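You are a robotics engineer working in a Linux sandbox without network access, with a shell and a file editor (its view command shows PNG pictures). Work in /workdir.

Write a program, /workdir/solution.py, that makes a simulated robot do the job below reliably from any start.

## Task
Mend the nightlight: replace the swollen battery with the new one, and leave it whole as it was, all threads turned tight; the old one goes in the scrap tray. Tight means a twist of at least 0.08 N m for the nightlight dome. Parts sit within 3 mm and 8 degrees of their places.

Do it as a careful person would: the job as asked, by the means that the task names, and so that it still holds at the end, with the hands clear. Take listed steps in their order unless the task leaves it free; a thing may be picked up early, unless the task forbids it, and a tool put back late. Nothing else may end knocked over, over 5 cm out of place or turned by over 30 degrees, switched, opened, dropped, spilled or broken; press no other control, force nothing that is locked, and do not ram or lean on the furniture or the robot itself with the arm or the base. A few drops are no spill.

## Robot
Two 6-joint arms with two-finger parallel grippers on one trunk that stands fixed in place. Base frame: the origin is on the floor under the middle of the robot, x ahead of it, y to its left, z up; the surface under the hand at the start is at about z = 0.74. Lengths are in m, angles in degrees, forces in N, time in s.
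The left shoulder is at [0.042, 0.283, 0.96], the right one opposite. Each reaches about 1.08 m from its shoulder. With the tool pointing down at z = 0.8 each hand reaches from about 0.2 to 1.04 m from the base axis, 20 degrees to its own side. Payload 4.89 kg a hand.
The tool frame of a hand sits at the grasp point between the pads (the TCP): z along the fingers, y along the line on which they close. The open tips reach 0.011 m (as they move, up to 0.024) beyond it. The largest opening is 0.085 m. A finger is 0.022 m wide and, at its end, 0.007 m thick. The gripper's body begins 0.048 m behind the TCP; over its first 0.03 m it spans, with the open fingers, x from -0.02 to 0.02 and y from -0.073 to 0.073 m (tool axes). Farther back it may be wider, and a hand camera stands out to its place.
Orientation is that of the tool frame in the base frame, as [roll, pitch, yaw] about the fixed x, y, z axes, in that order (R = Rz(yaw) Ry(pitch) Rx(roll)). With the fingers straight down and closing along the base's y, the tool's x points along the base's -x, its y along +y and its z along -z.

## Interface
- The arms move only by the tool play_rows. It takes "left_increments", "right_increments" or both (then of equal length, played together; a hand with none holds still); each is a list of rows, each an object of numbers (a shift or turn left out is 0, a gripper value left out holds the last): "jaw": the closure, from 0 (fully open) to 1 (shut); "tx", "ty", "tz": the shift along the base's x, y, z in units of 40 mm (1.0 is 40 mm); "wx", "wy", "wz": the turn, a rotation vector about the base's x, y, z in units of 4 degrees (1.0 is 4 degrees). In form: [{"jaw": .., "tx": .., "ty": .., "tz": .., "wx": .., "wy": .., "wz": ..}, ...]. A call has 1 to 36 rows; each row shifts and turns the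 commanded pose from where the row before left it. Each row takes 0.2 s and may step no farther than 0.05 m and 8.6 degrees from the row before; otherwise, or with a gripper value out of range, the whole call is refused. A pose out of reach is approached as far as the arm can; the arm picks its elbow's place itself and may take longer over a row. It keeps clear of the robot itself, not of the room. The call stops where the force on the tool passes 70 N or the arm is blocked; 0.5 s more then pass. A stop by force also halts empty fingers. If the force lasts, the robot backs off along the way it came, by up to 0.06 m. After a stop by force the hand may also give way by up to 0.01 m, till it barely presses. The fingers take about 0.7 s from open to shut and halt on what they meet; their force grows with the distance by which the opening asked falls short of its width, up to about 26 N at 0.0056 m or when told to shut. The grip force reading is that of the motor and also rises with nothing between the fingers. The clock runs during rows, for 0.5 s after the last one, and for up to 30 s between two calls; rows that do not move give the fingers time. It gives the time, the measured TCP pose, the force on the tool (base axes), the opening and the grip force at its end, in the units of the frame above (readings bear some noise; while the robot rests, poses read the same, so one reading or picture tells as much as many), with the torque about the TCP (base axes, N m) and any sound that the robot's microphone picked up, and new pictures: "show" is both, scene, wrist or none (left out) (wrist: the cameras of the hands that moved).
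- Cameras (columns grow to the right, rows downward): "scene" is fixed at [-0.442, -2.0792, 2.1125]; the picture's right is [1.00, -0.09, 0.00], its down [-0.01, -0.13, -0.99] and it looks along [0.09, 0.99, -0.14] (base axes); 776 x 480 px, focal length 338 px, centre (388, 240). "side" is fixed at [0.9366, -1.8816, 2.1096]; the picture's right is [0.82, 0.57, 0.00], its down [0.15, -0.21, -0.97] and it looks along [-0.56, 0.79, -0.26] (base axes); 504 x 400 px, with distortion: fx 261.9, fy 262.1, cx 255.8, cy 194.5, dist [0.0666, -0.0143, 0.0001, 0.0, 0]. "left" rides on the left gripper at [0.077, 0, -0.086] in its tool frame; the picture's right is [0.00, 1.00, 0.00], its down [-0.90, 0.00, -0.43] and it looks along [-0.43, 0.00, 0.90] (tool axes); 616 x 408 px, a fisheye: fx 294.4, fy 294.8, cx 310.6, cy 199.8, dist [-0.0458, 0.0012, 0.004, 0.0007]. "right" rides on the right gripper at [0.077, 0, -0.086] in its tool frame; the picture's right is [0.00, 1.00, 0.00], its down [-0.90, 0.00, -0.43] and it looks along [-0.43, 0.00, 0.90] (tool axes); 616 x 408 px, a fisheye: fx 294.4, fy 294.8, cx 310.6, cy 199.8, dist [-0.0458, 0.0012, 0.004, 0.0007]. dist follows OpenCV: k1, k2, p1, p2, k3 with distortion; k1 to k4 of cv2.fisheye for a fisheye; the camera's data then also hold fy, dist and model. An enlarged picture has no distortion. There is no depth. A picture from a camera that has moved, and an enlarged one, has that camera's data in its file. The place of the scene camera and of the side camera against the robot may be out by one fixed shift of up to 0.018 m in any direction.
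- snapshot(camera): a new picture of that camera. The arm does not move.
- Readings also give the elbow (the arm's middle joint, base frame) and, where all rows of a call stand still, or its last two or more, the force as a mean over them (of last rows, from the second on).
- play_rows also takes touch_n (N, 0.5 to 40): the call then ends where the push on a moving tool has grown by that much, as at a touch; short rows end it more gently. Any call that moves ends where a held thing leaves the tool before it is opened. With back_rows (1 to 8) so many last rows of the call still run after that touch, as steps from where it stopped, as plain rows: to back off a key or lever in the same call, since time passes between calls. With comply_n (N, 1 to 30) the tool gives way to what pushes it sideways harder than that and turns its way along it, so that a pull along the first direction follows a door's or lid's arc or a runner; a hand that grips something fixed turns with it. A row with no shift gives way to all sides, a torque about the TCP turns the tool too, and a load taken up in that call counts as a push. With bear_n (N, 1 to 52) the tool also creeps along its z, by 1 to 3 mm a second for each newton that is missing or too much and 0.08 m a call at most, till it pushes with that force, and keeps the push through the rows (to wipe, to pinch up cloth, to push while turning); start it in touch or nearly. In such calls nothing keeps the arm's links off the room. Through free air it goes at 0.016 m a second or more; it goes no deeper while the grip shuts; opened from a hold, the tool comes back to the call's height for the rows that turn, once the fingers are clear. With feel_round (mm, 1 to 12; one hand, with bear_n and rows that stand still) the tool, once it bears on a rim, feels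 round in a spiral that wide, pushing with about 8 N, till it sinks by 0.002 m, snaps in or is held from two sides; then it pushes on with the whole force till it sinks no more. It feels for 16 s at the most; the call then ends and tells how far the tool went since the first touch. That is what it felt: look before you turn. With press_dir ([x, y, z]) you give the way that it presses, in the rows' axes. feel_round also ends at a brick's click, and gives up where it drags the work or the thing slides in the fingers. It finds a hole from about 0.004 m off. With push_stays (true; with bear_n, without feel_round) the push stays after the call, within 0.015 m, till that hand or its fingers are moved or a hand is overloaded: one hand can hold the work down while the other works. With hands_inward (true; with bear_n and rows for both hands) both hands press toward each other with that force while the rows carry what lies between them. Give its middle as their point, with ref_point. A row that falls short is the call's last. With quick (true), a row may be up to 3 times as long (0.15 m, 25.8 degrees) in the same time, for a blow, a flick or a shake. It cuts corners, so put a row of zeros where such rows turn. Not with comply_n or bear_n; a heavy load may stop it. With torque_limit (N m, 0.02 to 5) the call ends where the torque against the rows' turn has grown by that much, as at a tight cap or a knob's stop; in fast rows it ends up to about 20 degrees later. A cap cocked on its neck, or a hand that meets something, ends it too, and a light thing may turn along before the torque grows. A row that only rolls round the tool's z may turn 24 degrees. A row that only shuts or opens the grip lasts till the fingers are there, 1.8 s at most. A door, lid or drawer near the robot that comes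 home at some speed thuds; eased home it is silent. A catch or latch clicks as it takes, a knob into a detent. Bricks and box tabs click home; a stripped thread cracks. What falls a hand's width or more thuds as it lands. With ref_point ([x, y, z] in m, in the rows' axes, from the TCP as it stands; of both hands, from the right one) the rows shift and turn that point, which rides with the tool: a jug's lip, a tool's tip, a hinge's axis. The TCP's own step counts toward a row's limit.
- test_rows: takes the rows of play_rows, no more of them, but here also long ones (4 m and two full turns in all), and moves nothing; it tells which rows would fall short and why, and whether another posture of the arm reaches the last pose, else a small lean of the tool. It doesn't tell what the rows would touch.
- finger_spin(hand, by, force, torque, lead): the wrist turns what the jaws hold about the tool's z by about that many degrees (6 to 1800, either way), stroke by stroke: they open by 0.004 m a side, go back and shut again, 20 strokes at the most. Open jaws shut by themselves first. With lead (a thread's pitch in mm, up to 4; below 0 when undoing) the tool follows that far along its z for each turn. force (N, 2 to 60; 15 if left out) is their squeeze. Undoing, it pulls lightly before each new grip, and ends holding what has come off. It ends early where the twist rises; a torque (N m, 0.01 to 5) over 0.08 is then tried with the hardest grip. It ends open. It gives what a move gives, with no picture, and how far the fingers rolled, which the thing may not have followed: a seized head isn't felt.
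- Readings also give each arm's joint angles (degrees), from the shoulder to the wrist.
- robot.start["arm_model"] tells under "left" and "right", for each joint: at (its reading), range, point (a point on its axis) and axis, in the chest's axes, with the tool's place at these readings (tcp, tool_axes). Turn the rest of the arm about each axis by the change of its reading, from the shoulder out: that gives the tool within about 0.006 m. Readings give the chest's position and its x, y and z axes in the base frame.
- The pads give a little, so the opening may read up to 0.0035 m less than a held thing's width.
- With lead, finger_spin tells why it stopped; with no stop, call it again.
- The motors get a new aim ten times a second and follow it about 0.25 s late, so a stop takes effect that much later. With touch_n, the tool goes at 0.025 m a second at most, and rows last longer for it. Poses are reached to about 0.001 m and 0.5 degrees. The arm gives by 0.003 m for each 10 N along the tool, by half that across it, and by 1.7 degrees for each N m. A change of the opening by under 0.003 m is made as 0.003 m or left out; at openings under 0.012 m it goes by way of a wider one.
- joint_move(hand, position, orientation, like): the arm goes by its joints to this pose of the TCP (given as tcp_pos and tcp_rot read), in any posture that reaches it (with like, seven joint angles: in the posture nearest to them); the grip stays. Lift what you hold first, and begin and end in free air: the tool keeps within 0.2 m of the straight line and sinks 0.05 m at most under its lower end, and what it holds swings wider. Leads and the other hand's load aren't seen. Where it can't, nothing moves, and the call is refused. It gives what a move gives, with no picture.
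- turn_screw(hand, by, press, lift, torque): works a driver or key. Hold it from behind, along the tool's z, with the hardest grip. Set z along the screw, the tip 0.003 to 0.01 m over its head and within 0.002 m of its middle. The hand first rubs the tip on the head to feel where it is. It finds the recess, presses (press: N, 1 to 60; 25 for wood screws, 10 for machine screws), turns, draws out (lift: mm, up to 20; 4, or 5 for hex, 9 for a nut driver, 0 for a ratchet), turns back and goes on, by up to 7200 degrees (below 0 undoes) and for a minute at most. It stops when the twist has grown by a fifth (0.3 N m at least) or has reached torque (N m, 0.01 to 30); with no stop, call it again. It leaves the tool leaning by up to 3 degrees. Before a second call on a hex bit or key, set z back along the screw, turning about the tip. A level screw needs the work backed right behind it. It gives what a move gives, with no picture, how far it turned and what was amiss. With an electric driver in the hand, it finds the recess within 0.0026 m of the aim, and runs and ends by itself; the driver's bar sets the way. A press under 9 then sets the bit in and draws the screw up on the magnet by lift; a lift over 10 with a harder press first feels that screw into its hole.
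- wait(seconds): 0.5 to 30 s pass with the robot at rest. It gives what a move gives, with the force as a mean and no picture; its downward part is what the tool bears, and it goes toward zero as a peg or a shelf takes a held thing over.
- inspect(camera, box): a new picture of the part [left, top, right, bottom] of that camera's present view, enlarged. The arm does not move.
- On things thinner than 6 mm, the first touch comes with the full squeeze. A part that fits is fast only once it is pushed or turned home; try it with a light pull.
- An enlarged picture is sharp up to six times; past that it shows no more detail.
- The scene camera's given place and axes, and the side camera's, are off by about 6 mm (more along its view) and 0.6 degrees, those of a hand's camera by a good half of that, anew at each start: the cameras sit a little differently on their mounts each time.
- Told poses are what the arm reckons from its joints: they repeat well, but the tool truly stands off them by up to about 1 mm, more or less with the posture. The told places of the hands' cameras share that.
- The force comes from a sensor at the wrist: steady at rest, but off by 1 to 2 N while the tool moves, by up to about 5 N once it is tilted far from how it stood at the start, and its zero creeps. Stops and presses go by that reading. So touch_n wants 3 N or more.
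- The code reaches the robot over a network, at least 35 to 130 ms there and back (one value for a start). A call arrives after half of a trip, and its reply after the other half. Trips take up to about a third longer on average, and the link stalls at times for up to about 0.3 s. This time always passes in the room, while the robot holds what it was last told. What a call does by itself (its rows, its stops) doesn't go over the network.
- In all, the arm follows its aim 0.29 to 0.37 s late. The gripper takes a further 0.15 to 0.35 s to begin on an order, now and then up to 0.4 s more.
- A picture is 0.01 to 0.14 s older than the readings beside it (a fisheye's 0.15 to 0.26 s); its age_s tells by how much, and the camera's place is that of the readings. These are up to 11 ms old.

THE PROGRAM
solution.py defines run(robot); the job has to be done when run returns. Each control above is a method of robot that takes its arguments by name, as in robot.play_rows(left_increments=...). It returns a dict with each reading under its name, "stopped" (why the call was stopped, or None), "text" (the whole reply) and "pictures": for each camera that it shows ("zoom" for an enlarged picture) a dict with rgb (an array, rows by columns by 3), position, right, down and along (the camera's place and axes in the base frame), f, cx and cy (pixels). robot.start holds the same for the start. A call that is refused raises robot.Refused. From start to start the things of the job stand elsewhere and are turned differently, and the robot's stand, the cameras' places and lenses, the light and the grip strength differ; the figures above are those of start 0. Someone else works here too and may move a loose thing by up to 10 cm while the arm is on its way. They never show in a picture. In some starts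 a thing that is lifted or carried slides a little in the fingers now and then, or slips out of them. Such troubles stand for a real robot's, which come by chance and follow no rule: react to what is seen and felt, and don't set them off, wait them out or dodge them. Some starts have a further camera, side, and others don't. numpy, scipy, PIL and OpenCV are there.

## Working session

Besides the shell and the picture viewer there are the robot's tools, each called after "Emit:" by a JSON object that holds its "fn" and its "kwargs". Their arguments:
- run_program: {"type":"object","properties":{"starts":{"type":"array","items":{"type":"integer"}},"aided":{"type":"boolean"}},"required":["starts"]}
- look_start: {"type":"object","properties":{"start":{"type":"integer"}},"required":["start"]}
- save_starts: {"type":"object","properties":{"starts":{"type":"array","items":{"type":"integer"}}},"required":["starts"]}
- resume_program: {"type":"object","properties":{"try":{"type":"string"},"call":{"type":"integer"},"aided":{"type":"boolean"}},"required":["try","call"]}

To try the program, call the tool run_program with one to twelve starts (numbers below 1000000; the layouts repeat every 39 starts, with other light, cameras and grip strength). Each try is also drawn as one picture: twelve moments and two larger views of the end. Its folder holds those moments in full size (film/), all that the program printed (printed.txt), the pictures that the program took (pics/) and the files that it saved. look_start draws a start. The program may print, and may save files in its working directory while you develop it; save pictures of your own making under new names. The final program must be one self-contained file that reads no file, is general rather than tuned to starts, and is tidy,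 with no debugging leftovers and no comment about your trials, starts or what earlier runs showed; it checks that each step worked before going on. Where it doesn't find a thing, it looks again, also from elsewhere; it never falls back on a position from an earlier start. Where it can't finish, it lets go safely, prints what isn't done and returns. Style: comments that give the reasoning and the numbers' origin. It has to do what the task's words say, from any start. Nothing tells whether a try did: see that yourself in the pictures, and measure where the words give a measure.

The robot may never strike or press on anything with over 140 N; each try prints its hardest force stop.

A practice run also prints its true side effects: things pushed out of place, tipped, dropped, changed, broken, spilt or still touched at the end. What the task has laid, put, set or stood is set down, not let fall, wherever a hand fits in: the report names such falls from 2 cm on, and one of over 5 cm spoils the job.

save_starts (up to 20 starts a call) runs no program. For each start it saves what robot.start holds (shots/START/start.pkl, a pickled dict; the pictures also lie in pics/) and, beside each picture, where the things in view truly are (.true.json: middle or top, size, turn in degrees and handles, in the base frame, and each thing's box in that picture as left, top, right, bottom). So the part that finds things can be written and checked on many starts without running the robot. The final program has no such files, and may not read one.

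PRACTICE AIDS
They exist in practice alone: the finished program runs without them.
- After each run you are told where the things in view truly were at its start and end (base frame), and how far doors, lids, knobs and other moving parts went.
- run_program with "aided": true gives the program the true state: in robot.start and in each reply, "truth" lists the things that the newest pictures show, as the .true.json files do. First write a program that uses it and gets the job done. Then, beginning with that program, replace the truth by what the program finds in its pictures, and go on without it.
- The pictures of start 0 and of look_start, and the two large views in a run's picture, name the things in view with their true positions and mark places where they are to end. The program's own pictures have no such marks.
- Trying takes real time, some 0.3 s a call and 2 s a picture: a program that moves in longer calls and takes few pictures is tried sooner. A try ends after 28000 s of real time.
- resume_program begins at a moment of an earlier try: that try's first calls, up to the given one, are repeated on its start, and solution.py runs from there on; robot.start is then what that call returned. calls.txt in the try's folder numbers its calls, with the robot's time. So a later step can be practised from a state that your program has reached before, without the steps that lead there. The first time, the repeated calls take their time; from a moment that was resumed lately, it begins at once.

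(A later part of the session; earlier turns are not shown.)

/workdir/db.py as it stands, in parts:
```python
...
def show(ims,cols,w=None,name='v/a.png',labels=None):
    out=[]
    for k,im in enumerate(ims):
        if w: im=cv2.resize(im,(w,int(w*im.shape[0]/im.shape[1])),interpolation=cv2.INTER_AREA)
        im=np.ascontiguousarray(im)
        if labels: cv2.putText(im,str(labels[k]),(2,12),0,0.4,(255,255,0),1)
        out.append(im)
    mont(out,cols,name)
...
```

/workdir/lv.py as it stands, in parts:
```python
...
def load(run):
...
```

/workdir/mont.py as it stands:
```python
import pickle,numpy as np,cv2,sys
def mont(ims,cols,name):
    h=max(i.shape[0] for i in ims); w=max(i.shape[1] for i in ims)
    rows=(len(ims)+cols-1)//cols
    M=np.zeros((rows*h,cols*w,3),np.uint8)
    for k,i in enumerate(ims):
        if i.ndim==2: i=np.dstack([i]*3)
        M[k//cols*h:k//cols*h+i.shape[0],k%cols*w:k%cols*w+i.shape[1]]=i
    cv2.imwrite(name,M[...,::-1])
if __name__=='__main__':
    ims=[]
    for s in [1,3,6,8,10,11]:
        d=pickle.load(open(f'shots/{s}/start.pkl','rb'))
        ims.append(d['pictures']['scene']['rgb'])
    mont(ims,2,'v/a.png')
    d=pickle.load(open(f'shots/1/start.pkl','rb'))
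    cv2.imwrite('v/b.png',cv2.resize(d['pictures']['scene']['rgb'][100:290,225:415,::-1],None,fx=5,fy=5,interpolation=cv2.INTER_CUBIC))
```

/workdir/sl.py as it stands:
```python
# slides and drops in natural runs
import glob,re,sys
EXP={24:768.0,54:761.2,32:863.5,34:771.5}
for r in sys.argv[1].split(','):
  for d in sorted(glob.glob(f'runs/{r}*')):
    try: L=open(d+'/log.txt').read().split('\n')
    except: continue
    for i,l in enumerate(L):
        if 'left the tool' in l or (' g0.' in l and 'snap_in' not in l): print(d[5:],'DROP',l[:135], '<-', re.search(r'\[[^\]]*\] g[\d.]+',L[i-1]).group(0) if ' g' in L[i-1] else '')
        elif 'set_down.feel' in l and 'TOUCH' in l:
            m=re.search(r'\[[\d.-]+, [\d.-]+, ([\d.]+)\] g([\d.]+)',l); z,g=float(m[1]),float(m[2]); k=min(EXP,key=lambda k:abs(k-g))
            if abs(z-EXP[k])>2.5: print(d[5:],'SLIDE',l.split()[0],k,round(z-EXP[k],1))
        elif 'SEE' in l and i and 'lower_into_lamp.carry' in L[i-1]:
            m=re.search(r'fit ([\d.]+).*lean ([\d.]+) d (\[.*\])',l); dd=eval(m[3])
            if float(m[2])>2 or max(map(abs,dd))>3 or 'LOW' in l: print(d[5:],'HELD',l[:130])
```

View /workdir/v/a.png

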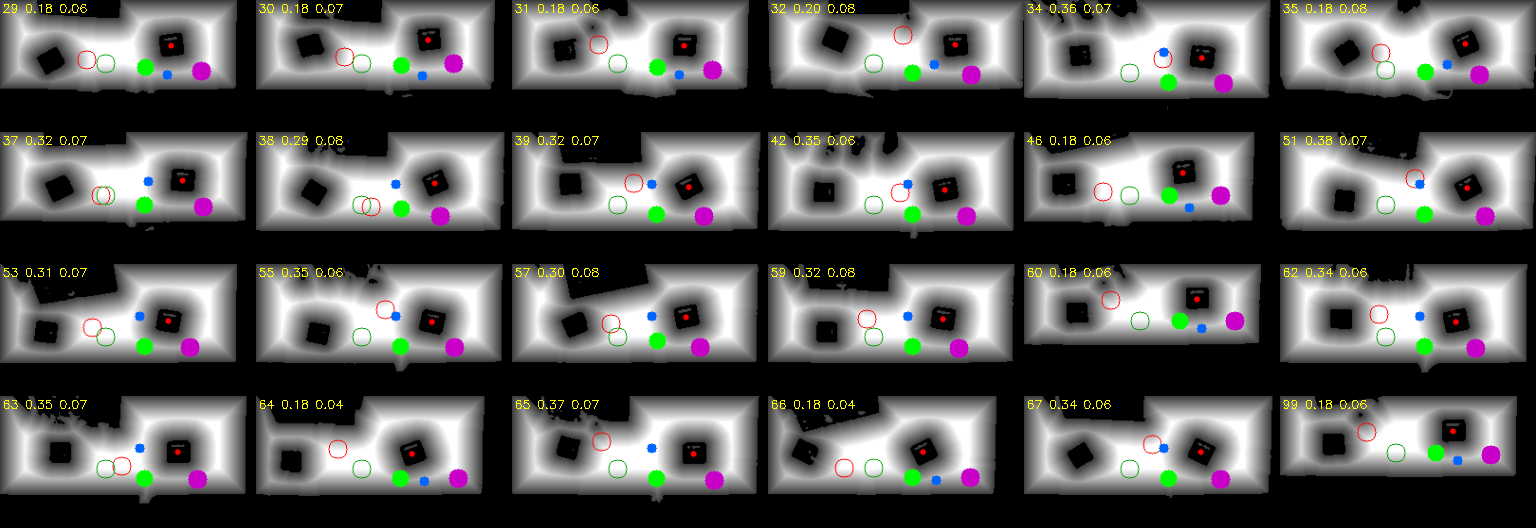

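Emit:
{"fn": "run_program", "kwargs": {"starts": [55,59,68,69,70,71,73,74,76,77,78,79], "aided": true}}

```text
start 55: the program ran to its end; ended at 522 s after 261 calls; force stops 0; side effects: none; picture: runs/027_start55/film.png
truly, at the start (base frame, m): nightlight base middle [0.846, -0.087, 0.782], turned -85.0 degrees; prism lens middle [0.857, -0.086, 0.851], turned -85.0 degrees; new battery middle [0.728, 0.261, 0.753], turned -102.0 degrees; light board middle [0.857, -0.086, 0.83], turned -85.0 degrees; nightlight dome middle [0.857, -0.086, 0.842], turned -85.0 degrees; lamp scrap top [0.787, -0.329, 0.744], turned -102.0 degrees; scrap tray middle [0.787, -0.329, 0.746], turned -102.0 degrees; spares tray middle [0.728, 0.261, 0.746], turned -102.0 degrees
truly, at the end (base frame, m): nightlight base middle [0.847, -0.086, 0.782], turned -85.0 degrees; prism lens middle [0.858, -0.085, 0.851], turned -85.0 degrees; new battery middle [0.858, -0.085, 0.802], turned -85.0 degrees; light board middle [0.858, -0.085, 0.83], turned -85.0 degrees; nightlight dome middle [0.858, -0.085, 0.842], turned 81.0 degrees; swollen battery middle [0.787, -0.329, 0.753], turned -100.0 degrees; lamp scrap top [0.787, -0.329, 0.744], turned -102.0 degrees; scrap tray middle [0.787, -0.329, 0.746], turned -102.0 degrees; spares tray middle [0.728, 0.261, 0.746], turned -102.0 degrees
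The nightlight is mended.
calls 261 t 521.8

start 59: the program ran to its end; ended at 508 s after 257 calls; force stops 0; side effects: none; picture: runs/027_start59/film.png
truly, at the start (base frame, m): nightlight base middle [0.795, 0.081, 0.782], turned -112.0 degrees; prism lens middle [0.805, 0.077, 0.851], turned -112.0 degrees; new battery middle [0.732, 0.281, 0.753], turned -93.0 degrees; light board middle [0.805, 0.077, 0.83], turned -112.0 degrees; nightlight dome middle [0.805, 0.077, 0.842], turned -112.0 degrees; lamp scrap top [0.803, -0.324, 0.744], turned -98.0 degrees; spares tray middle [0.732, 0.281, 0.746], turned -93.0 degrees
truly, at the end (base frame, m): nightlight base middle [0.795, 0.081, 0.782], turned -112.0 degrees; prism lens middle [0.805, 0.077, 0.851], turned -112.0 degrees; new battery middle [0.805, 0.077, 0.802], turned -112.0 degrees; light board middle [0.805, 0.077, 0.83], turned -112.0 degrees; nightlight dome middle [0.805, 0.077, 0.842], turned -112.0 degrees; swollen battery middle [0.802, -0.324, 0.753], turned -100.0 degrees; lamp scrap top [0.803, -0.324, 0.744], turned -98.0 degrees; spares tray middle [0.732, 0.281, 0.746], turned -93.0 degrees; scrap tray middle [0.803, -0.324, 0.746], turned -98.0 degrees
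The nightlight is mended.
calls 257 t 508.2

start 68: the program ran to its end; ended at 486 s after 260 calls; force stops 0; side effects: none; picture: runs/027_start68/film.png
truly, at the start (base frame, m): nightlight base middle [0.767, 0.143, 0.782], turned -94.0 degrees; prism lens middle [0.777, 0.142, 0.851], turned -94.0 degrees; new battery middle [0.769, 0.325, 0.753], turned -60.0 degrees; light board middle [0.777, 0.142, 0.83], turned -94.0 degrees; nightlight dome middle [0.777, 0.142, 0.842], turned -94.0 degrees; lamp scrap top [0.855, -0.304, 0.744], turned -82.0 degrees; spares tray middle [0.769, 0.325, 0.746], turned -60.0 degrees
truly, at the end (base frame, m): nightlight base middle [0.766, 0.14, 0.782], turned -95.0 degrees; prism lens middle [0.777, 0.139, 0.851], turned -95.0 degrees; new battery middle [0.777, 0.139, 0.802], turned -95.0 degrees; light board middle [0.777, 0.139, 0.83], turned -95.0 degrees; nightlight dome middle [0.777, 0.139, 0.842], turned -92.0 degrees; swollen battery middle [0.853, -0.304, 0.753], turned -100.0 degrees; lamp scrap top [0.855, -0.304, 0.744], turned -82.0 degrees; spares tray middle [0.769, 0.325, 0.746], turned -60.0 degrees; scrap tray middle [0.855, -0.304, 0.746], turned -82.0 degrees
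truly, parts that move: mailer front wall turns from 90 (shut) to 0 (open) degrees: 0 at the start, 0 to 0 on the way, 0 at the end
The nightlight is mended.
calls 260 t 486.2

start 69: the program ran to its end; ended at 503 s after 260 calls; force stops 0; side effects: none; picture: runs/027_start69/film.png
truly, at the start (base frame, m): nightlight base middle [0.784, 0.128, 0.782], turned -71.0 degrees; prism lens middle [0.794, 0.132, 0.851], turned -71.0 degrees; new battery middle [0.849, 0.311, 0.753], turned -73.0 degrees; light board middle [0.794, 0.132, 0.83], turned -71.0 degrees; nightlight dome middle [0.794, 0.132, 0.842], turned -71.0 degrees; lamp scrap top [0.882, -0.312, 0.744], turned -84.0 degrees; spares tray middle [0.849, 0.311, 0.746], turned -73.0 degrees
truly, at the end (base frame, m): nightlight base middle [0.784, 0.128, 0.782], turned -71.0 degrees; prism lens middle [0.794, 0.131, 0.851], turned -72.0 degrees; new battery middle [0.794, 0.131, 0.802], turned -71.0 degrees; light board middle [0.794, 0.131, 0.83], turned -71.0 degrees; nightlight dome middle [0.794, 0.131, 0.842], turned -63.0 degrees; swollen battery middle [0.883, -0.313, 0.753], turned -100.0 degrees; lamp scrap top [0.882, -0.312, 0.744], turned -84.0 degrees; spares tray middle [0.849, 0.311, 0.746], turned -73.0 degrees; scrap tray middle [0.882, -0.312, 0.746], turned -84.0 degrees
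The nightlight is mended.
calls 260 t 503.3

start 70: the program ran to its end; ended at 519 s after 264 calls; force stops 0; side effects: none; picture: runs/027_start70/film.png
truly, at the start (base frame, m): nightlight base middle [0.855, 0.137, 0.782], turned -68.0 degrees; prism lens middle [0.865, 0.141, 0.851], turned -68.0 degrees; new battery middle [0.826, 0.311, 0.753], turned -83.0 degrees; light board middle [0.865, 0.141, 0.83], turned -68.0 degrees; nightlight dome middle [0.865, 0.141, 0.842], turned -68.0 degrees; lamp scrap top [0.854, -0.31, 0.744], turned -93.0 degrees; spares tray middle [0.826, 0.311, 0.746], turned -83.0 degrees
truly, at the end (base frame, m): nightlight base middle [0.855, 0.135, 0.782], turned -67.0 degrees; prism lens middle [0.865, 0.14, 0.851], turned -67.0 degrees; new battery middle [0.865, 0.14, 0.802], turned -67.0 degrees; light board middle [0.865, 0.14, 0.83], turned -67.0 degrees; nightlight dome middle [0.865, 0.14, 0.842], turned -57.0 degrees; swollen battery middle [0.855, -0.31, 0.753], turned -100.0 degrees; lamp scrap top [0.854, -0.31, 0.744], turned -93.0 degrees; spares tray middle [0.826, 0.311, 0.746], turned -83.0 degrees; scrap tray middle [0.854, -0.31, 0.746], turned -93.0 degrees
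The nightlight is mended.
calls 264 t 519.3

start 71: the program ran to its end; ended at 548 s after 263 calls; force stops 0; side effects: none; picture: runs/027_start71/film.png
truly, at the start (base frame, m): nightlight base middle [0.9, -0.117, 0.782], turned -80.0 degrees; prism lens middle [0.911, -0.115, 0.851], turned -80.0 degrees; new battery middle [0.884, 0.241, 0.753], turned -112.0 degrees; light board middle [0.911, -0.115, 0.83], turned -80.0 degrees; nightlight dome middle [0.911, -0.115, 0.842], turned -80.0 degrees; lamp scrap top [0.855, -0.389, 0.744], turned -85.0 degrees; spares tray middle [0.884, 0.241, 0.746], turned -112.0 degrees
truly, at the end (base frame, m): nightlight base middle [0.899, -0.118, 0.782], turned -80.0 degrees; prism lens middle [0.909, -0.115, 0.851], turned -80.0 degrees; new battery middle [0.909, -0.116, 0.802], turned -80.0 degrees; light board middle [0.909, -0.116, 0.83], turned -80.0 degrees; nightlight dome middle [0.909, -0.116, 0.842], turned -80.0 degrees; swollen battery middle [0.857, -0.389, 0.753], turned -100.0 degrees; lamp scrap top [0.855, -0.389, 0.744], turned -85.0 degrees; scrap tray middle [0.855, -0.389, 0.746], turned -85.0 degrees; spares tray middle [0.884, 0.241, 0.746], turned -112.0 degrees
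The nightlight is mended.
calls 263 t 548.2

start 73: the program ran to its end; ended at 478 s after 259 calls; force stops 0; side effects: none; picture: runs/027_start73/film.png
truly, at the start (base frame, m): nightlight base middle [0.774, -0.132, 0.782], turned -117.0 degrees; prism lens middle [0.783, -0.137, 0.851], turned -117.0 degrees; new battery middle [0.799, 0.294, 0.753], turned -84.0 degrees; light board middle [0.783, -0.137, 0.83], turned -117.0 degrees; nightlight dome middle [0.783, -0.137, 0.842], turned -117.0 degrees; lamp scrap top [0.79, -0.341, 0.744], turned -97.0 degrees; scrap tray middle [0.79, -0.341, 0.746], turned -97.0 degrees; spares tray middle [0.799, 0.294, 0.746], turned -84.0 degrees
truly, at the end (base frame, m): nightlight base middle [0.772, -0.132, 0.782], turned -117.0 degrees; prism lens middle [0.782, -0.136, 0.851], turned -116.0 degrees; new battery middle [0.782, -0.137, 0.802], turned -117.0 degrees; light board middle [0.782, -0.137, 0.83], turned -116.0 degrees; nightlight dome middle [0.782, -0.137, 0.842], turned 70.0 degrees; swollen battery middle [0.788, -0.342, 0.753], turned -100.0 degrees; lamp scrap top [0.79, -0.341, 0.744], turned -97.0 degrees; scrap tray middle [0.79, -0.341, 0.746], turned -97.0 degrees; spares tray middle [0.799, 0.294, 0.746], turned -84.0 degrees
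The nightlight is mended.
calls 259 t 477.8

start 74: the program ran to its end; ended at 481 s after 259 calls; force stops 0; side effects: none; picture: runs/027_start74/film.png
truly, at the start (base frame, m): nightlight base middle [0.805, 0.061, 0.782], turned -65.0 degrees; prism lens middle [0.815, 0.066, 0.851], turned -65.0 degrees; new battery middle [0.815, 0.241, 0.753], turned -57.0 degrees; light board middle [0.815, 0.066, 0.83], turned -65.0 degrees; nightlight dome middle [0.815, 0.066, 0.842], turned -65.0 degrees; lamp scrap top [0.863, -0.38, 0.744], turned -68.0 degrees; spares tray middle [0.815, 0.241, 0.746], turned -57.0 degrees; scrap tray middle [0.863, -0.38, 0.746], turned -68.0 degrees
truly, at the end (base frame, m): nightlight base middle [0.804, 0.063, 0.782], turned -65.0 degrees; prism lens middle [0.814, 0.068, 0.851], turned -65.0 degrees; new battery middle [0.814, 0.068, 0.802], turned -65.0 degrees; light board middle [0.814, 0.068, 0.83], turned -66.0 degrees; nightlight dome middle [0.814, 0.068, 0.842], turned 113.0 degrees; swollen battery middle [0.861, -0.38, 0.753], turned -100.0 degrees; lamp scrap top [0.863, -0.38, 0.744], turned -68.0 degrees; scrap tray middle [0.863, -0.38, 0.746], turned -68.0 degrees; spares tray middle [0.815, 0.241, 0.746], turned -57.0 degrees
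truly, parts that move: mailer front wall turns from 90 (shut) to 0 (open) degrees: 0 at the start, 0 to 0 on the way, 0 at the end; mailer right front ear turns from 90 (shut) to 0 (open) degrees: -0 at the start, -0 to -0 on the way, -0 at the end
The nightlight is mended.
calls 259 t 481.0

start 76: the program ran to its end; ended at 544 s after 267 calls; force stops 0; side effects: none; picture: runs/027_start76/film.png
truly, at the start (base frame, m): nightlight base middle [0.749, 0.075, 0.782], turned -133.0 degrees; prism lens middle [0.757, 0.067, 0.851], turned -133.0 degrees; new battery middle [0.794, 0.283, 0.753], turned -65.0 degrees; light board middle [0.757, 0.067, 0.83], turned -133.0 degrees; nightlight dome middle [0.757, 0.067, 0.842], turned -133.0 degrees; lamp scrap top [0.84, -0.361, 0.744], turned -93.0 degrees; spares tray middle [0.794, 0.283, 0.746], turned -65.0 degrees
truly, at the end (base frame, m): nightlight base middle [0.748, 0.072, 0.782], turned -134.0 degrees; prism lens middle [0.757, 0.065, 0.851], turned -133.0 degrees; new battery middle [0.756, 0.065, 0.802], turned -133.0 degrees; light board middle [0.756, 0.065, 0.83], turned -133.0 degrees; nightlight dome middle [0.756, 0.065, 0.842], turned -165.0 degrees; swollen battery middle [0.841, -0.362, 0.753], turned -100.0 degrees; lamp scrap top [0.84, -0.361, 0.744], turned -93.0 degrees; spares tray middle [0.794, 0.283, 0.746], turned -65.0 degrees; scrap tray middle [0.84, -0.361, 0.746], turned -93.0 degrees
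truly, parts that move: mailer front wall turns from 90 (shut) to 0 (open) degrees: 0 at the start, 0 to 0 on the way, 0 at the end
The nightlight is mended.
calls 267 t 544.1

start 77: the program ran to its end; ended at 462 s after 257 calls; force stops 0; side effects: none; picture: runs/027_start77/film.png
truly, at the start (base frame, m): nightlight base middle [0.692, -0.011, 0.782], turned -70.0 degrees; prism lens middle [0.703, -0.007, 0.851], turned -70.0 degrees; new battery middle [0.778, 0.286, 0.753], turned -122.0 degrees; light board middle [0.703, -0.007, 0.83], turned -70.0 degrees; nightlight dome middle [0.703, -0.007, 0.842], turned -70.0 degrees; lamp scrap top [0.825, -0.344, 0.744], turned -68.0 degrees; spares tray middle [0.778, 0.286, 0.746], turned -122.0 degrees
truly, at the end (base frame, m): nightlight base middle [0.692, -0.011, 0.782], turned -69.0 degrees; prism lens middle [0.701, -0.007, 0.851], turned -69.0 degrees; new battery middle [0.702, -0.007, 0.802], turned -69.0 degrees; light board middle [0.702, -0.007, 0.83], turned -68.0 degrees; nightlight dome middle [0.702, -0.007, 0.842], turned 113.0 degrees; swollen battery middle [0.825, -0.344, 0.753], turned -100.0 degrees; lamp scrap top [0.825, -0.344, 0.744], turned -68.0 degrees; spares tray middle [0.778, 0.286, 0.746], turned -122.0 degrees; scrap tray middle [0.825, -0.344, 0.746], turned -68.0 degrees
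truly, parts that move: mailer front wall turns from 90 (shut) to 0 (open) degrees: 0 at the start, 0 to 0 on the way, 0 at the end; mailer right front ear turns from 90 (shut) to 0 (open) degrees: -0 at the start, -0 to -0 on the way, -0 at the end
The nightlight is mended.
calls 257 t 462.1

start 78: the program ran to its end; ended at 490 s after 262 calls; force stops 0; side effects: none; picture: runs/027_start78/film.png
truly, at the start (base frame, m): nightlight base middle [0.814, -0.039, 0.782], turned -108.0 degrees; prism lens middle [0.824, -0.042, 0.851], turned -108.0 degrees; new battery middle [0.817, 0.286, 0.753], turned -87.0 degrees; light board middle [0.824, -0.042, 0.83], turned -108.0 degrees; nightlight dome middle [0.824, -0.042, 0.842], turned -108.0 degrees; lamp scrap top [0.802, -0.331, 0.744], turned -62.0 degrees; spares tray middle [0.817, 0.286, 0.746], turned -87.0 degrees; scrap tray middle [0.802, -0.331, 0.746], turned -62.0 degrees
truly, at the end (base frame, m): nightlight base middle [0.813, -0.041, 0.782], turned -108.0 degrees; prism lens middle [0.824, -0.044, 0.851], turned -108.0 degrees; new battery middle [0.824, -0.045, 0.802], turned -108.0 degrees; light board middle [0.824, -0.045, 0.83], turned -109.0 degrees; nightlight dome middle [0.824, -0.045, 0.842], turned -109.0 degrees; swollen battery middle [0.802, -0.331, 0.753], turned -100.0 degrees; lamp scrap top [0.802, -0.331, 0.744], turned -62.0 degrees; scrap tray middle [0.802, -0.331, 0.746], turned -62.0 degrees; spares tray middle [0.817, 0.286, 0.746], turned -87.0 degrees
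The nightlight is mended.
calls 262 t 489.7

start 79: the program ran to its end; ended at 492 s after 259 calls; force stops 0; side effects: none; picture: runs/027_start79/film.png
truly, at the start (base frame, m): nightlight base middle [0.801, 0.105, 0.782], turned -127.0 degrees; prism lens middle [0.809, 0.099, 0.851], turned -127.0 degrees; new battery middle [0.822, 0.272, 0.753], turned -85.0 degrees; light board middle [0.809, 0.099, 0.83], turned -127.0 degrees; nightlight dome middle [0.809, 0.099, 0.842], turned -127.0 degrees; lamp scrap top [0.8, -0.322, 0.744], turned -114.0 degrees; spares tray middle [0.822, 0.272, 0.746], turned -85.0 degrees; scrap tray middle [0.8, -0.322, 0.746], turned -114.0 degrees
truly, at the end (base frame, m): nightlight base middle [0.799, 0.104, 0.782], turned -127.0 degrees; prism lens middle [0.808, 0.098, 0.851], turned -127.0 degrees; new battery middle [0.808, 0.098, 0.802], turned -127.0 degrees; light board middle [0.808, 0.098, 0.83], turned -127.0 degrees; nightlight dome middle [0.808, 0.098, 0.842], turned -131.0 degrees; swollen battery middle [0.8, -0.323, 0.753], turned -100.0 degrees; lamp scrap top [0.8, -0.322, 0.744], turned -114.0 degrees; scrap tray middle [0.8, -0.322, 0.746], turned -114.0 degrees; spares tray middle [0.822, 0.272, 0.746], turned -85.0 degrees
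The nightlight is mended.
calls 259 t 492.3
```

```bash
cd /workdir && python3 sl.py 027
```

```text
027_start70 SLIDE 39 32 3.6
027_start70 SLIDE 57 54 10.3
027_start70 HELD    SEE #20 new battery fit 0.82 at [757.3, 42.3, 838.1] yaw -9.8 lean 1.0 d [0.3, -0.6, -5.1]
027_start73 HELD    SEE #19 new battery fit 0.84 at [709.6, 41.3, 833.8] yaw -10.5 lean 0.3 d [-0.1, -0.3, -8.8]
027_start76 SLIDE 39 32 5.9
027_start76 HELD    SEE #38 dome fit 0.59 at [759.2, 39.9, 880.3] yaw -9.4 lean 0.2 d [0.0, 0.1, -4.7]
```

Emit:
{"fn": "run_program", "kwargs": {"starts": [81,82,84,85,86,87,90,91,92,93,94,95], "aided": true}}

```text
start 81: the program ran to its end; ended at 463 s after 259 calls; force stops 0; side effects: none; picture: runs/028_start81/film.png
truly, at the start (base frame, m): nightlight base middle [0.768, -0.095, 0.782], turned -121.0 degrees; prism lens middle [0.777, -0.101, 0.851], turned -121.0 degrees; new battery middle [0.776, 0.299, 0.753], turned -92.0 degrees; light board middle [0.777, -0.101, 0.83], turned -121.0 degrees; nightlight dome middle [0.777, -0.101, 0.842], turned -121.0 degrees; lamp scrap top [0.793, -0.335, 0.744], turned -79.0 degrees; spares tray middle [0.776, 0.299, 0.746], turned -92.0 degrees; scrap tray middle [0.793, -0.335, 0.746], turned -79.0 degrees
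truly, at the end (base frame, m): nightlight base middle [0.767, -0.095, 0.782], turned -121.0 degrees; prism lens middle [0.776, -0.101, 0.851], turned -120.0 degrees; new battery middle [0.776, -0.101, 0.802], turned -121.0 degrees; light board middle [0.776, -0.101, 0.83], turned -121.0 degrees; nightlight dome middle [0.776, -0.101, 0.842], turned -122.0 degrees; swollen battery middle [0.794, -0.337, 0.753], turned -100.0 degrees; lamp scrap top [0.793, -0.335, 0.744], turned -79.0 degrees; scrap tray middle [0.793, -0.335, 0.746], turned -79.0 degrees; spares tray middle [0.776, 0.299, 0.746], turned -92.0 degrees
The nightlight is mended.
calls 259 t 463.3

start 82: the program ran to its end; ended at 479 s after 258 calls; force stops 0; side effects: none; picture: runs/028_start82/film.png
truly, at the start (base frame, m): nightlight base middle [0.722, 0.014, 0.782], turned -116.0 degrees; prism lens middle [0.732, 0.009, 0.851], turned -116.0 degrees; new battery middle [0.827, 0.363, 0.753], turned -119.0 degrees; light board middle [0.732, 0.009, 0.83], turned -116.0 degrees; nightlight dome middle [0.732, 0.009, 0.842], turned -116.0 degrees; lamp scrap top [0.787, -0.234, 0.744], turned -114.0 degrees; spares tray middle [0.827, 0.363, 0.746], turned -119.0 degrees; scrap tray middle [0.787, -0.234, 0.746], turned -114.0 degrees
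truly, at the end (base frame, m): nightlight base middle [0.721, 0.012, 0.782], turned -116.0 degrees; prism lens middle [0.73, 0.008, 0.851], turned -115.0 degrees; new battery middle [0.731, 0.008, 0.802], turned -116.0 degrees; light board middle [0.731, 0.008, 0.83], turned -116.0 degrees; nightlight dome middle [0.731, 0.008, 0.842], turned -125.0 degrees; swollen battery middle [0.787, -0.235, 0.753], turned -100.0 degrees; lamp scrap top [0.787, -0.234, 0.744], turned -114.0 degrees; spares tray middle [0.827, 0.363, 0.746], turned -119.0 degrees; scrap tray middle [0.787, -0.234, 0.746], turned -114.0 degrees
The nightlight is mended.
calls 258 t 478.5

start 84: the program ran to its end; ended at 484 s after 263 calls; force stops 0; side effects: none; picture: runs/028_start84/film.png
truly, at the start (base frame, m): nightlight base middle [0.726, 0.078, 0.782], turned -121.0 degrees; prism lens middle [0.736, 0.073, 0.851], turned -121.0 degrees; new battery middle [0.729, 0.373, 0.753], turned -62.0 degrees; light board middle [0.736, 0.073, 0.83], turned -121.0 degrees; nightlight dome middle [0.736, 0.073, 0.842], turned -121.0 degrees; lamp scrap top [0.786, -0.245, 0.744], turned -80.0 degrees; scrap tray middle [0.786, -0.245, 0.746], turned -80.0 degrees; spares tray middle [0.729, 0.373, 0.746], turned -62.0 degrees
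truly, at the end (base frame, m): nightlight base middle [0.726, 0.078, 0.782], turned -122.0 degrees; prism lens middle [0.735, 0.073, 0.851], turned -122.0 degrees; new battery middle [0.736, 0.073, 0.802], turned -122.0 degrees; light board middle [0.736, 0.073, 0.83], turned -122.0 degrees; nightlight dome middle [0.736, 0.073, 0.842], turned 59.0 degrees; swollen battery middle [0.787, -0.246, 0.753], turned -100.0 degrees; lamp scrap top [0.786, -0.245, 0.744], turned -80.0 degrees; spares tray middle [0.729, 0.373, 0.746], turned -62.0 degrees; scrap tray middle [0.786, -0.245, 0.746], turned -80.0 degrees
The nightlight is mended.
calls 263 t 484.1

start 85: the program ran to its end; ended at 506 s after 258 calls; force stops 0; side effects: none; picture: runs/028_start85/film.png
truly, at the start (base frame, m): nightlight base middle [0.774, 0.194, 0.782], turned -140.0 degrees; prism lens middle [0.781, 0.185, 0.851], turned -140.0 degrees; new battery middle [0.816, 0.389, 0.753], turned -88.0 degrees; light board middle [0.781, 0.185, 0.83], turned -140.0 degrees; nightlight dome middle [0.781, 0.185, 0.842], turned -140.0 degrees; lamp scrap top [0.879, -0.239, 0.744], turned -83.0 degrees; spares tray middle [0.816, 0.389, 0.746], turned -88.0 degrees
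truly, at the end (base frame, m): nightlight base middle [0.776, 0.194, 0.782], turned -140.0 degrees; prism lens middle [0.783, 0.185, 0.851], turned -140.0 degrees; new battery middle [0.783, 0.186, 0.802], turned -140.0 degrees; light board middle [0.783, 0.186, 0.83], turned -140.0 degrees; nightlight dome middle [0.783, 0.186, 0.842], turned -134.0 degrees; swollen battery middle [0.879, -0.239, 0.753], turned -100.0 degrees; lamp scrap top [0.879, -0.239, 0.744], turned -83.0 degrees; spares tray middle [0.816, 0.389, 0.746], turned -88.0 degrees; scrap tray middle [0.879, -0.239, 0.746], turned -83.0 degrees
The nightlight is mended.
calls 258 t 506.1

start 86: the program ran to its end; ended at 463 s after 259 calls; force stops 0; side effects: none; picture: runs/028_start86/film.png
truly, at the start (base frame, m): nightlight base middle [0.702, -0.05, 0.782], turned -72.0 degrees; prism lens middle [0.712, -0.047, 0.851], turned -72.0 degrees; new battery middle [0.73, 0.297, 0.753], turned -121.0 degrees; light board middle [0.712, -0.047, 0.83], turned -72.0 degrees; nightlight dome middle [0.712, -0.047, 0.842], turned -72.0 degrees; lamp scrap top [0.817, -0.325, 0.744], turned -107.0 degrees; spares tray middle [0.73, 0.297, 0.746], turned -121.0 degrees; scrap tray middle [0.817, -0.325, 0.746], turned -107.0 degrees
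truly, at the end (base frame, m): nightlight base middle [0.701, -0.05, 0.782], turned -71.0 degrees; prism lens middle [0.711, -0.047, 0.851], turned -71.0 degrees; new battery middle [0.711, -0.047, 0.802], turned -71.0 degrees; light board middle [0.711, -0.047, 0.83], turned -71.0 degrees; nightlight dome middle [0.711, -0.047, 0.842], turned 107.0 degrees; swollen battery middle [0.816, -0.327, 0.753], turned -100.0 degrees; lamp scrap top [0.817, -0.325, 0.744], turned -107.0 degrees; spares tray middle [0.73, 0.297, 0.746], turned -121.0 degrees; scrap tray middle [0.817, -0.325, 0.746], turned -107.0 degrees
truly, parts that move: mailer front wall turns from 90 (shut) to 0 (open) degrees: 0 at the start, 0 to 0 on the way, 0 at the end; mailer right front ear turns from 90 (shut) to 0 (open) degrees: -0 at the start, -0 to -0 on the way, -0 at the end; mailer right inner wall turns from 90 (shut) to 0 (open) degrees: 0 at the start, 0 to 0 on the way, 0 at the end; mailer left outer wall turns from 90 (shut) to 0 (open) degrees: -0 at the start, -0 to -0 on the way, -0 at the end
The nightlight is mended.
calls 259 t 462.8

start 87: the program ran to its end; ended at 491 s after 266 calls; force stops 0; side effects: none; picture: runs/028_start87/film.png
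truly, at the start (base frame, m): nightlight base middle [0.698, -0.081, 0.782], turned -133.0 degrees; prism lens middle [0.706, -0.089, 0.851], turned -133.0 degrees; new battery middle [0.732, 0.34, 0.753], turned -62.0 degrees; light board middle [0.706, -0.089, 0.83], turned -133.0 degrees; nightlight dome middle [0.706, -0.089, 0.842], turned -133.0 degrees; lamp scrap top [0.82, -0.273, 0.744], turned -86.0 degrees; scrap tray middle [0.82, -0.273, 0.746], turned -86.0 degrees; spares tray middle [0.732, 0.34, 0.746], turned -62.0 degrees
truly, at the end (base frame, m): nightlight base middle [0.698, -0.082, 0.782], turned -133.0 degrees; prism lens middle [0.707, -0.089, 0.851], turned -133.0 degrees; new battery middle [0.706, -0.09, 0.802], turned -133.0 degrees; light board middle [0.706, -0.09, 0.83], turned -133.0 degrees; nightlight dome middle [0.706, -0.09, 0.842], turned -134.0 degrees; swollen battery middle [0.82, -0.274, 0.753], turned -100.0 degrees; lamp scrap top [0.82, -0.273, 0.744], turned -86.0 degrees; spares tray middle [0.732, 0.34, 0.746], turned -62.0 degrees; scrap tray middle [0.82, -0.273, 0.746], turned -86.0 degrees; nightlight leaflet middle [1.0, 0.227, 0.873], turned -78.0 degrees
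The nightlight is mended.
calls 266 t 491.3

start 90: the program ran to its end; ended at 503 s after 259 calls; force stops 0; side effects: none; picture: runs/028_start90/film.png
truly, at the start (base frame, m): nightlight base middle [0.841, -0.116, 0.782], turned -75.0 degrees; prism lens middle [0.852, -0.113, 0.851], turned -75.0 degrees; new battery middle [0.73, 0.249, 0.753], turned -95.0 degrees; light board middle [0.852, -0.113, 0.83], turned -75.0 degrees; nightlight dome middle [0.852, -0.113, 0.842], turned -75.0 degrees; lamp scrap top [0.799, -0.393, 0.744], turned -63.0 degrees; spares tray middle [0.73, 0.249, 0.746], turned -95.0 degrees; scrap tray middle [0.799, -0.393, 0.746], turned -63.0 degrees
truly, at the end (base frame, m): nightlight base middle [0.84, -0.114, 0.782], turned -74.0 degrees; prism lens middle [0.85, -0.111, 0.851], turned -74.0 degrees; new battery middle [0.85, -0.111, 0.802], turned -74.0 degrees; light board middle [0.85, -0.111, 0.83], turned -75.0 degrees; nightlight dome middle [0.85, -0.111, 0.842], turned -74.0 degrees; swollen battery middle [0.799, -0.395, 0.753], turned -100.0 degrees; lamp scrap top [0.799, -0.393, 0.744], turned -63.0 degrees; scrap tray middle [0.799, -0.393, 0.746], turned -63.0 degrees; spares tray middle [0.73, 0.249, 0.746], turned -95.0 degrees
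truly, parts that move: mailer front wall turns from 90 (shut) to 0 (open) degrees: 0 at the start, 0 to 0 on the way, 0 at the end; mailer right front ear turns from 90 (shut) to 0 (open) degrees: -0 at the start, -0 to -0 on the way, -0 at the end
The nightlight is mended.
calls 259 t 503.1

start 91: the program ran to its end; ended at 472 s after 256 calls; force stops 0; side effects: none; picture: runs/028_start91/film.png
truly, at the start (base frame, m): nightlight base middle [0.85, 0.063, 0.782], turned -92.0 degrees; prism lens middle [0.861, 0.062, 0.851], turned -92.0 degrees; new battery middle [0.822, 0.292, 0.753], turned -105.0 degrees; light board middle [0.861, 0.062, 0.83], turned -92.0 degrees; nightlight dome middle [0.861, 0.062, 0.842], turned -92.0 degrees; lamp scrap top [0.809, -0.357, 0.744], turned -92.0 degrees; spares tray middle [0.822, 0.292, 0.746], turned -105.0 degrees
truly, at the end (base frame, m): nightlight base middle [0.85, 0.062, 0.782], turned -93.0 degrees; prism lens middle [0.861, 0.062, 0.851], turned -92.0 degrees; new battery middle [0.861, 0.062, 0.802], turned -93.0 degrees; light board middle [0.861, 0.062, 0.83], turned -93.0 degrees; nightlight dome middle [0.861, 0.062, 0.842], turned -84.0 degrees; swollen battery middle [0.809, -0.358, 0.753], turned -100.0 degrees; lamp scrap top [0.809, -0.357, 0.744], turned -92.0 degrees; scrap tray middle [0.809, -0.357, 0.746], turned -92.0 degrees; spares tray middle [0.822, 0.292, 0.746], turned -105.0 degrees
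truly, parts that move: mailer front wall turns from 90 (shut) to 0 (open) degrees: 0 at the start, 0 to 0 on the way, 0 at the end
The nightlight is mended.
calls 256 t 472.2

start 92: the program ran to its end; ended at 476 s after 257 calls; force stops 0; side effects: none; picture: runs/028_start92/film.png
truly, at the start (base frame, m): nightlight base middle [0.751, 0.11, 0.782], turned -102.0 degrees; prism lens middle [0.762, 0.108, 0.851], turned -102.0 degrees; new battery middle [0.736, 0.35, 0.753], turned -98.0 degrees; light board middle [0.762, 0.108, 0.83], turned -102.0 degrees; nightlight dome middle [0.762, 0.108, 0.842], turned -102.0 degrees; lamp scrap top [0.792, -0.29, 0.744], turned -100.0 degrees; scrap tray middle [0.792, -0.29, 0.746], turned -100.0 degrees; spares tray middle [0.736, 0.35, 0.746], turned -98.0 degrees
truly, at the end (base frame, m): nightlight base middle [0.751, 0.109, 0.782], turned -102.0 degrees; prism lens middle [0.762, 0.106, 0.851], turned -101.0 degrees; new battery middle [0.762, 0.107, 0.802], turned -102.0 degrees; light board middle [0.762, 0.107, 0.83], turned -102.0 degrees; nightlight dome middle [0.762, 0.107, 0.842], turned 81.0 degrees; swollen battery middle [0.793, -0.291, 0.753], turned -100.0 degrees; lamp scrap top [0.792, -0.29, 0.744], turned -100.0 degrees; spares tray middle [0.736, 0.35, 0.746], turned -98.0 degrees; scrap tray middle [0.792, -0.29, 0.746], turned -100.0 degrees
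The nightlight is mended.
calls 257 t 475.8

start 93: the program ran to its end; ended at 499 s after 259 calls; force stops 0; side effects: none; picture: runs/028_start93/film.png
truly, at the start (base frame, m): nightlight base middle [0.7, -0.041, 0.782], turned -46.0 degrees; prism lens middle [0.708, -0.034, 0.851], turned -46.0 degrees; new battery middle [0.808, 0.261, 0.753], turned -112.0 degrees; light board middle [0.708, -0.034, 0.83], turned -46.0 degrees; nightlight dome middle [0.708, -0.034, 0.842], turned -46.0 degrees; lamp scrap top [0.801, -0.321, 0.744], turned -96.0 degrees; spares tray middle [0.808, 0.261, 0.746], turned -112.0 degrees; scrap tray middle [0.801, -0.321, 0.746], turned -96.0 degrees
truly, at the end (base frame, m): nightlight base middle [0.699, -0.043, 0.782], turned -45.0 degrees; prism lens middle [0.706, -0.036, 0.851], turned -45.0 degrees; new battery middle [0.707, -0.035, 0.802], turned -45.0 degrees; light board middle [0.707, -0.035, 0.83], turned -45.0 degrees; nightlight dome middle [0.707, -0.035, 0.842], turned -41.0 degrees; swollen battery middle [0.801, -0.322, 0.753], turned -100.0 degrees; lamp scrap top [0.801, -0.321, 0.744], turned -96.0 degrees; scrap tray middle [0.801, -0.321, 0.746], turned -96.0 degrees; spares tray middle [0.808, 0.261, 0.746], turned -112.0 degrees
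The nightlight is mended.
calls 259 t 498.6

start 94: the program ran to its end; ended at 567 s after 296 calls; force stops 0; side effects: none; picture: runs/028_start94/film.png
truly, at the start (base frame, m): nightlight base middle [0.846, -0.087, 0.782], turned -85.0 degrees; prism lens middle [0.857, -0.086, 0.851], turned -85.0 degrees; new battery middle [0.728, 0.261, 0.753], turned -102.0 degrees; light board middle [0.857, -0.086, 0.83], turned -85.0 degrees; nightlight dome middle [0.857, -0.086, 0.842], turned -85.0 degrees; lamp scrap top [0.787, -0.33, 0.744], turned -102.0 degrees; scrap tray middle [0.787, -0.33, 0.746], turned -102.0 degrees; spares tray middle [0.728, 0.261, 0.746], turned -102.0 degrees
truly, at the end (base frame, m): nightlight base middle [0.846, -0.088, 0.782], turned -85.0 degrees; prism lens middle [0.857, -0.087, 0.851], turned -84.0 degrees; new battery middle [0.857, -0.087, 0.802], turned -85.0 degrees; light board middle [0.857, -0.087, 0.83], turned -85.0 degrees; nightlight dome middle [0.857, -0.087, 0.842], turned -76.0 degrees; swollen battery middle [0.788, -0.33, 0.753], turned -100.0 degrees; lamp scrap top [0.787, -0.33, 0.744], turned -102.0 degrees; scrap tray middle [0.787, -0.33, 0.746], turned -102.0 degrees; spares tray middle [0.728, 0.261, 0.746], turned -102.0 degrees
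truly, parts that move: mailer front wall turns from 90 (shut) to 0 (open) degrees: 0 at the start, 0 to 0 on the way, 0 at the end; mailer right front ear turns from 90 (shut) to 0 (open) degrees: -0 at the start, -0 to -0 on the way, -0 at the end
The nightlight is mended.
calls 296 t 567.4

start 95: the program ran to its end; ended at 518 s after 257 calls; force stops 0; side effects: none; picture: runs/028_start95/film.png
truly, at the start (base frame, m): nightlight base middle [0.875, -0.111, 0.782], turned -110.0 degrees; prism lens middle [0.885, -0.115, 0.851], turned -110.0 degrees; new battery middle [0.827, 0.234, 0.753], turned -108.0 degrees; light board middle [0.885, -0.115, 0.83], turned -110.0 degrees; nightlight dome middle [0.885, -0.115, 0.842], turned -110.0 degrees; lamp scrap top [0.892, -0.396, 0.744], turned -71.0 degrees; scrap tray middle [0.892, -0.396, 0.746], turned -71.0 degrees; spares tray middle [0.827, 0.234, 0.746], turned -108.0 degrees
truly, at the end (base frame, m): nightlight base middle [0.875, -0.113, 0.782], turned -110.0 degrees; prism lens middle [0.885, -0.116, 0.851], turned -109.0 degrees; new battery middle [0.885, -0.116, 0.802], turned -110.0 degrees; light board middle [0.885, -0.116, 0.83], turned -109.0 degrees; nightlight dome middle [0.885, -0.116, 0.842], turned -107.0 degrees; swollen battery middle [0.892, -0.397, 0.753], turned -100.0 degrees; lamp scrap top [0.892, -0.396, 0.744], turned -71.0 degrees; scrap tray middle [0.892, -0.396, 0.746], turned -71.0 degrees; spares tray middle [0.827, 0.234, 0.746], turned -108.0 degrees
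truly, parts that move: mailer front wall turns from 90 (shut) to 0 (open) degrees: 0 at the start, 0 to 0 on the way, 0 at the end; mailer right front ear turns from 90 (shut) to 0 (open) degrees: -0 at the start, -0 to -0 on the way, -0 at the end
The nightlight is mended.
calls 257 t 517.4
```

```bash
cd /workdir && python3 sl.py 028
```

```text
028_start82 SLIDE 39 32 8.5
028_start84 SLIDE 97 34 4.3
028_start94 DROP 198 t373 r put_back.lower_into_lamp.carry.go  [779.7, -76.6, 802.4] g42.9 F[-0.0, -0.0, 1.0] stopped in row 3 (right hand): the held th <- [818.4, -140.1, 802.9] g54.0
028_start94 DROP 244 t437 r put_back.lower_into_lamp.carry.go  [664.3, -322.4, 906.1] g0.0 F[-1.0, -0.0, 0.0] stopped in row 5 (right hand): the held th <- [649.0, -445.2, 905.9] g32.1
```

```bash
cd /workdir && cat > fp.py <<'E'
import glob,json,cv2,numpy as np,main as M,db
N={'dome':'nightlight dome','lens':'prism lens','board':'light board','old':'swollen battery'}
def pics(run):
    out=[]
    for j in sorted(glob.glob(f'runs/{run}/pics/*_right.json')):
        m=json.load(open(j)); t=j[:-4]+'true.json'
        m['rgb']=cv2.imread(j[:-4]+'png')[...,::-1].copy()
        try: T={x['name']:x for x in json.load(open(t))['things']}
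        except FileNotFoundError: T=None
        out.append((j,m,T))
    return out
if __name__=='__main__':
    for j,m,T in pics('026_start3'): print(j,m['position'],T and {k:v.get('tilt') for k,v in T.items()})
E
python3 fp.py; ls runs/026_start3/pics | head -40 | tr '\n' ' '; sed -n 1,30p db.py | grep -n "def show" -A12
```

```text
runs/026_start3/pics/000_right.json [0.5448, -0.4077, 1.1172] None
runs/026_start3/pics/012_right.json [0.5948, -0.2197, 1.2171] None
runs/026_start3/pics/050_right.json [0.6077, -0.0594, 1.0916] None
runs/026_start3/pics/068_right.json [0.6687, -0.0473, 1.0907] None
runs/026_start3/pics/088_right.json [0.6689, -0.0464, 1.0917] None
runs/026_start3/pics/105_right.json [0.6189, -0.0598, 1.0918] None
runs/026_start3/pics/122_right.json [0.6395, -0.0569, 1.0902] None
000_left.json 000_left.png 000_right.json 000_right.png 000_scene.json 000_scene.png 003_zoom.json 003_zoom.png 007_zoom.json 007_zoom.png 009_left.json 009_left.png 012_right.json 012_right.png 020_zoom.json 020_zoom.png 033_zoom.json 033_zoom.png 037_zoom.json 037_zoom.png 050_right.json 050_right.png 055_zoom.json 055_zoom.png 058_zoom.json 058_zoom.png 068_right.json 068_right.png 073_zoom.json 073_zoom.png 076_zoom.json 076_zoom.png 088_right.json 088_right.png 092_zoom.json 092_zoom.png 096_zoom.json 096_zoom.png 105_right.json 105_right.png 12:def show(ims,cols,w=None,name='v/a.png',labels=None):
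13-    out=[]
14-    for k,im in enumerate(ims):
15-        if w: im=cv2.resize(im,(w,int(w*im.shape[0]/im.shape[1])),interpolation=cv2.INTER_AREA)
16-        im=np.ascontiguousarray(im)
17-        if labels: cv2.putText(im,str(labels[k]),(2,12),0,0.4,(255,255,0),1)
18-        out.append(im)
19-    mont(out,cols,name)
20-def prepared(tags,pattern='runs/01[67]*'):
21-    import vis,os
22-    C=pickle.load(open('cal.pkl','rb')) if os.path.exists('cal.pkl') else {}
23-    for e in entries(pattern,tags=list(tags)+['fingers']):
24-        k=(e['run'],e['hand'])
```

```bash
cd /workdir && python3 - <<'E'
import fp,db,cv2
ims=[];lab=[]
for r,k in (('026_start3',-1),('026_start11',-1),('026_start4',-1),('026_start2',-2)):
    j,m,T=fp.pics(r)[k]; ims.append(cv2.resize(m['rgb'][0:300,130:500],None,fx=2,fy=2,interpolation=cv2.INTER_CUBIC)); lab.append(r)
db.show(ims,2,700,labels=lab)
E
```

```text
(no output)
```

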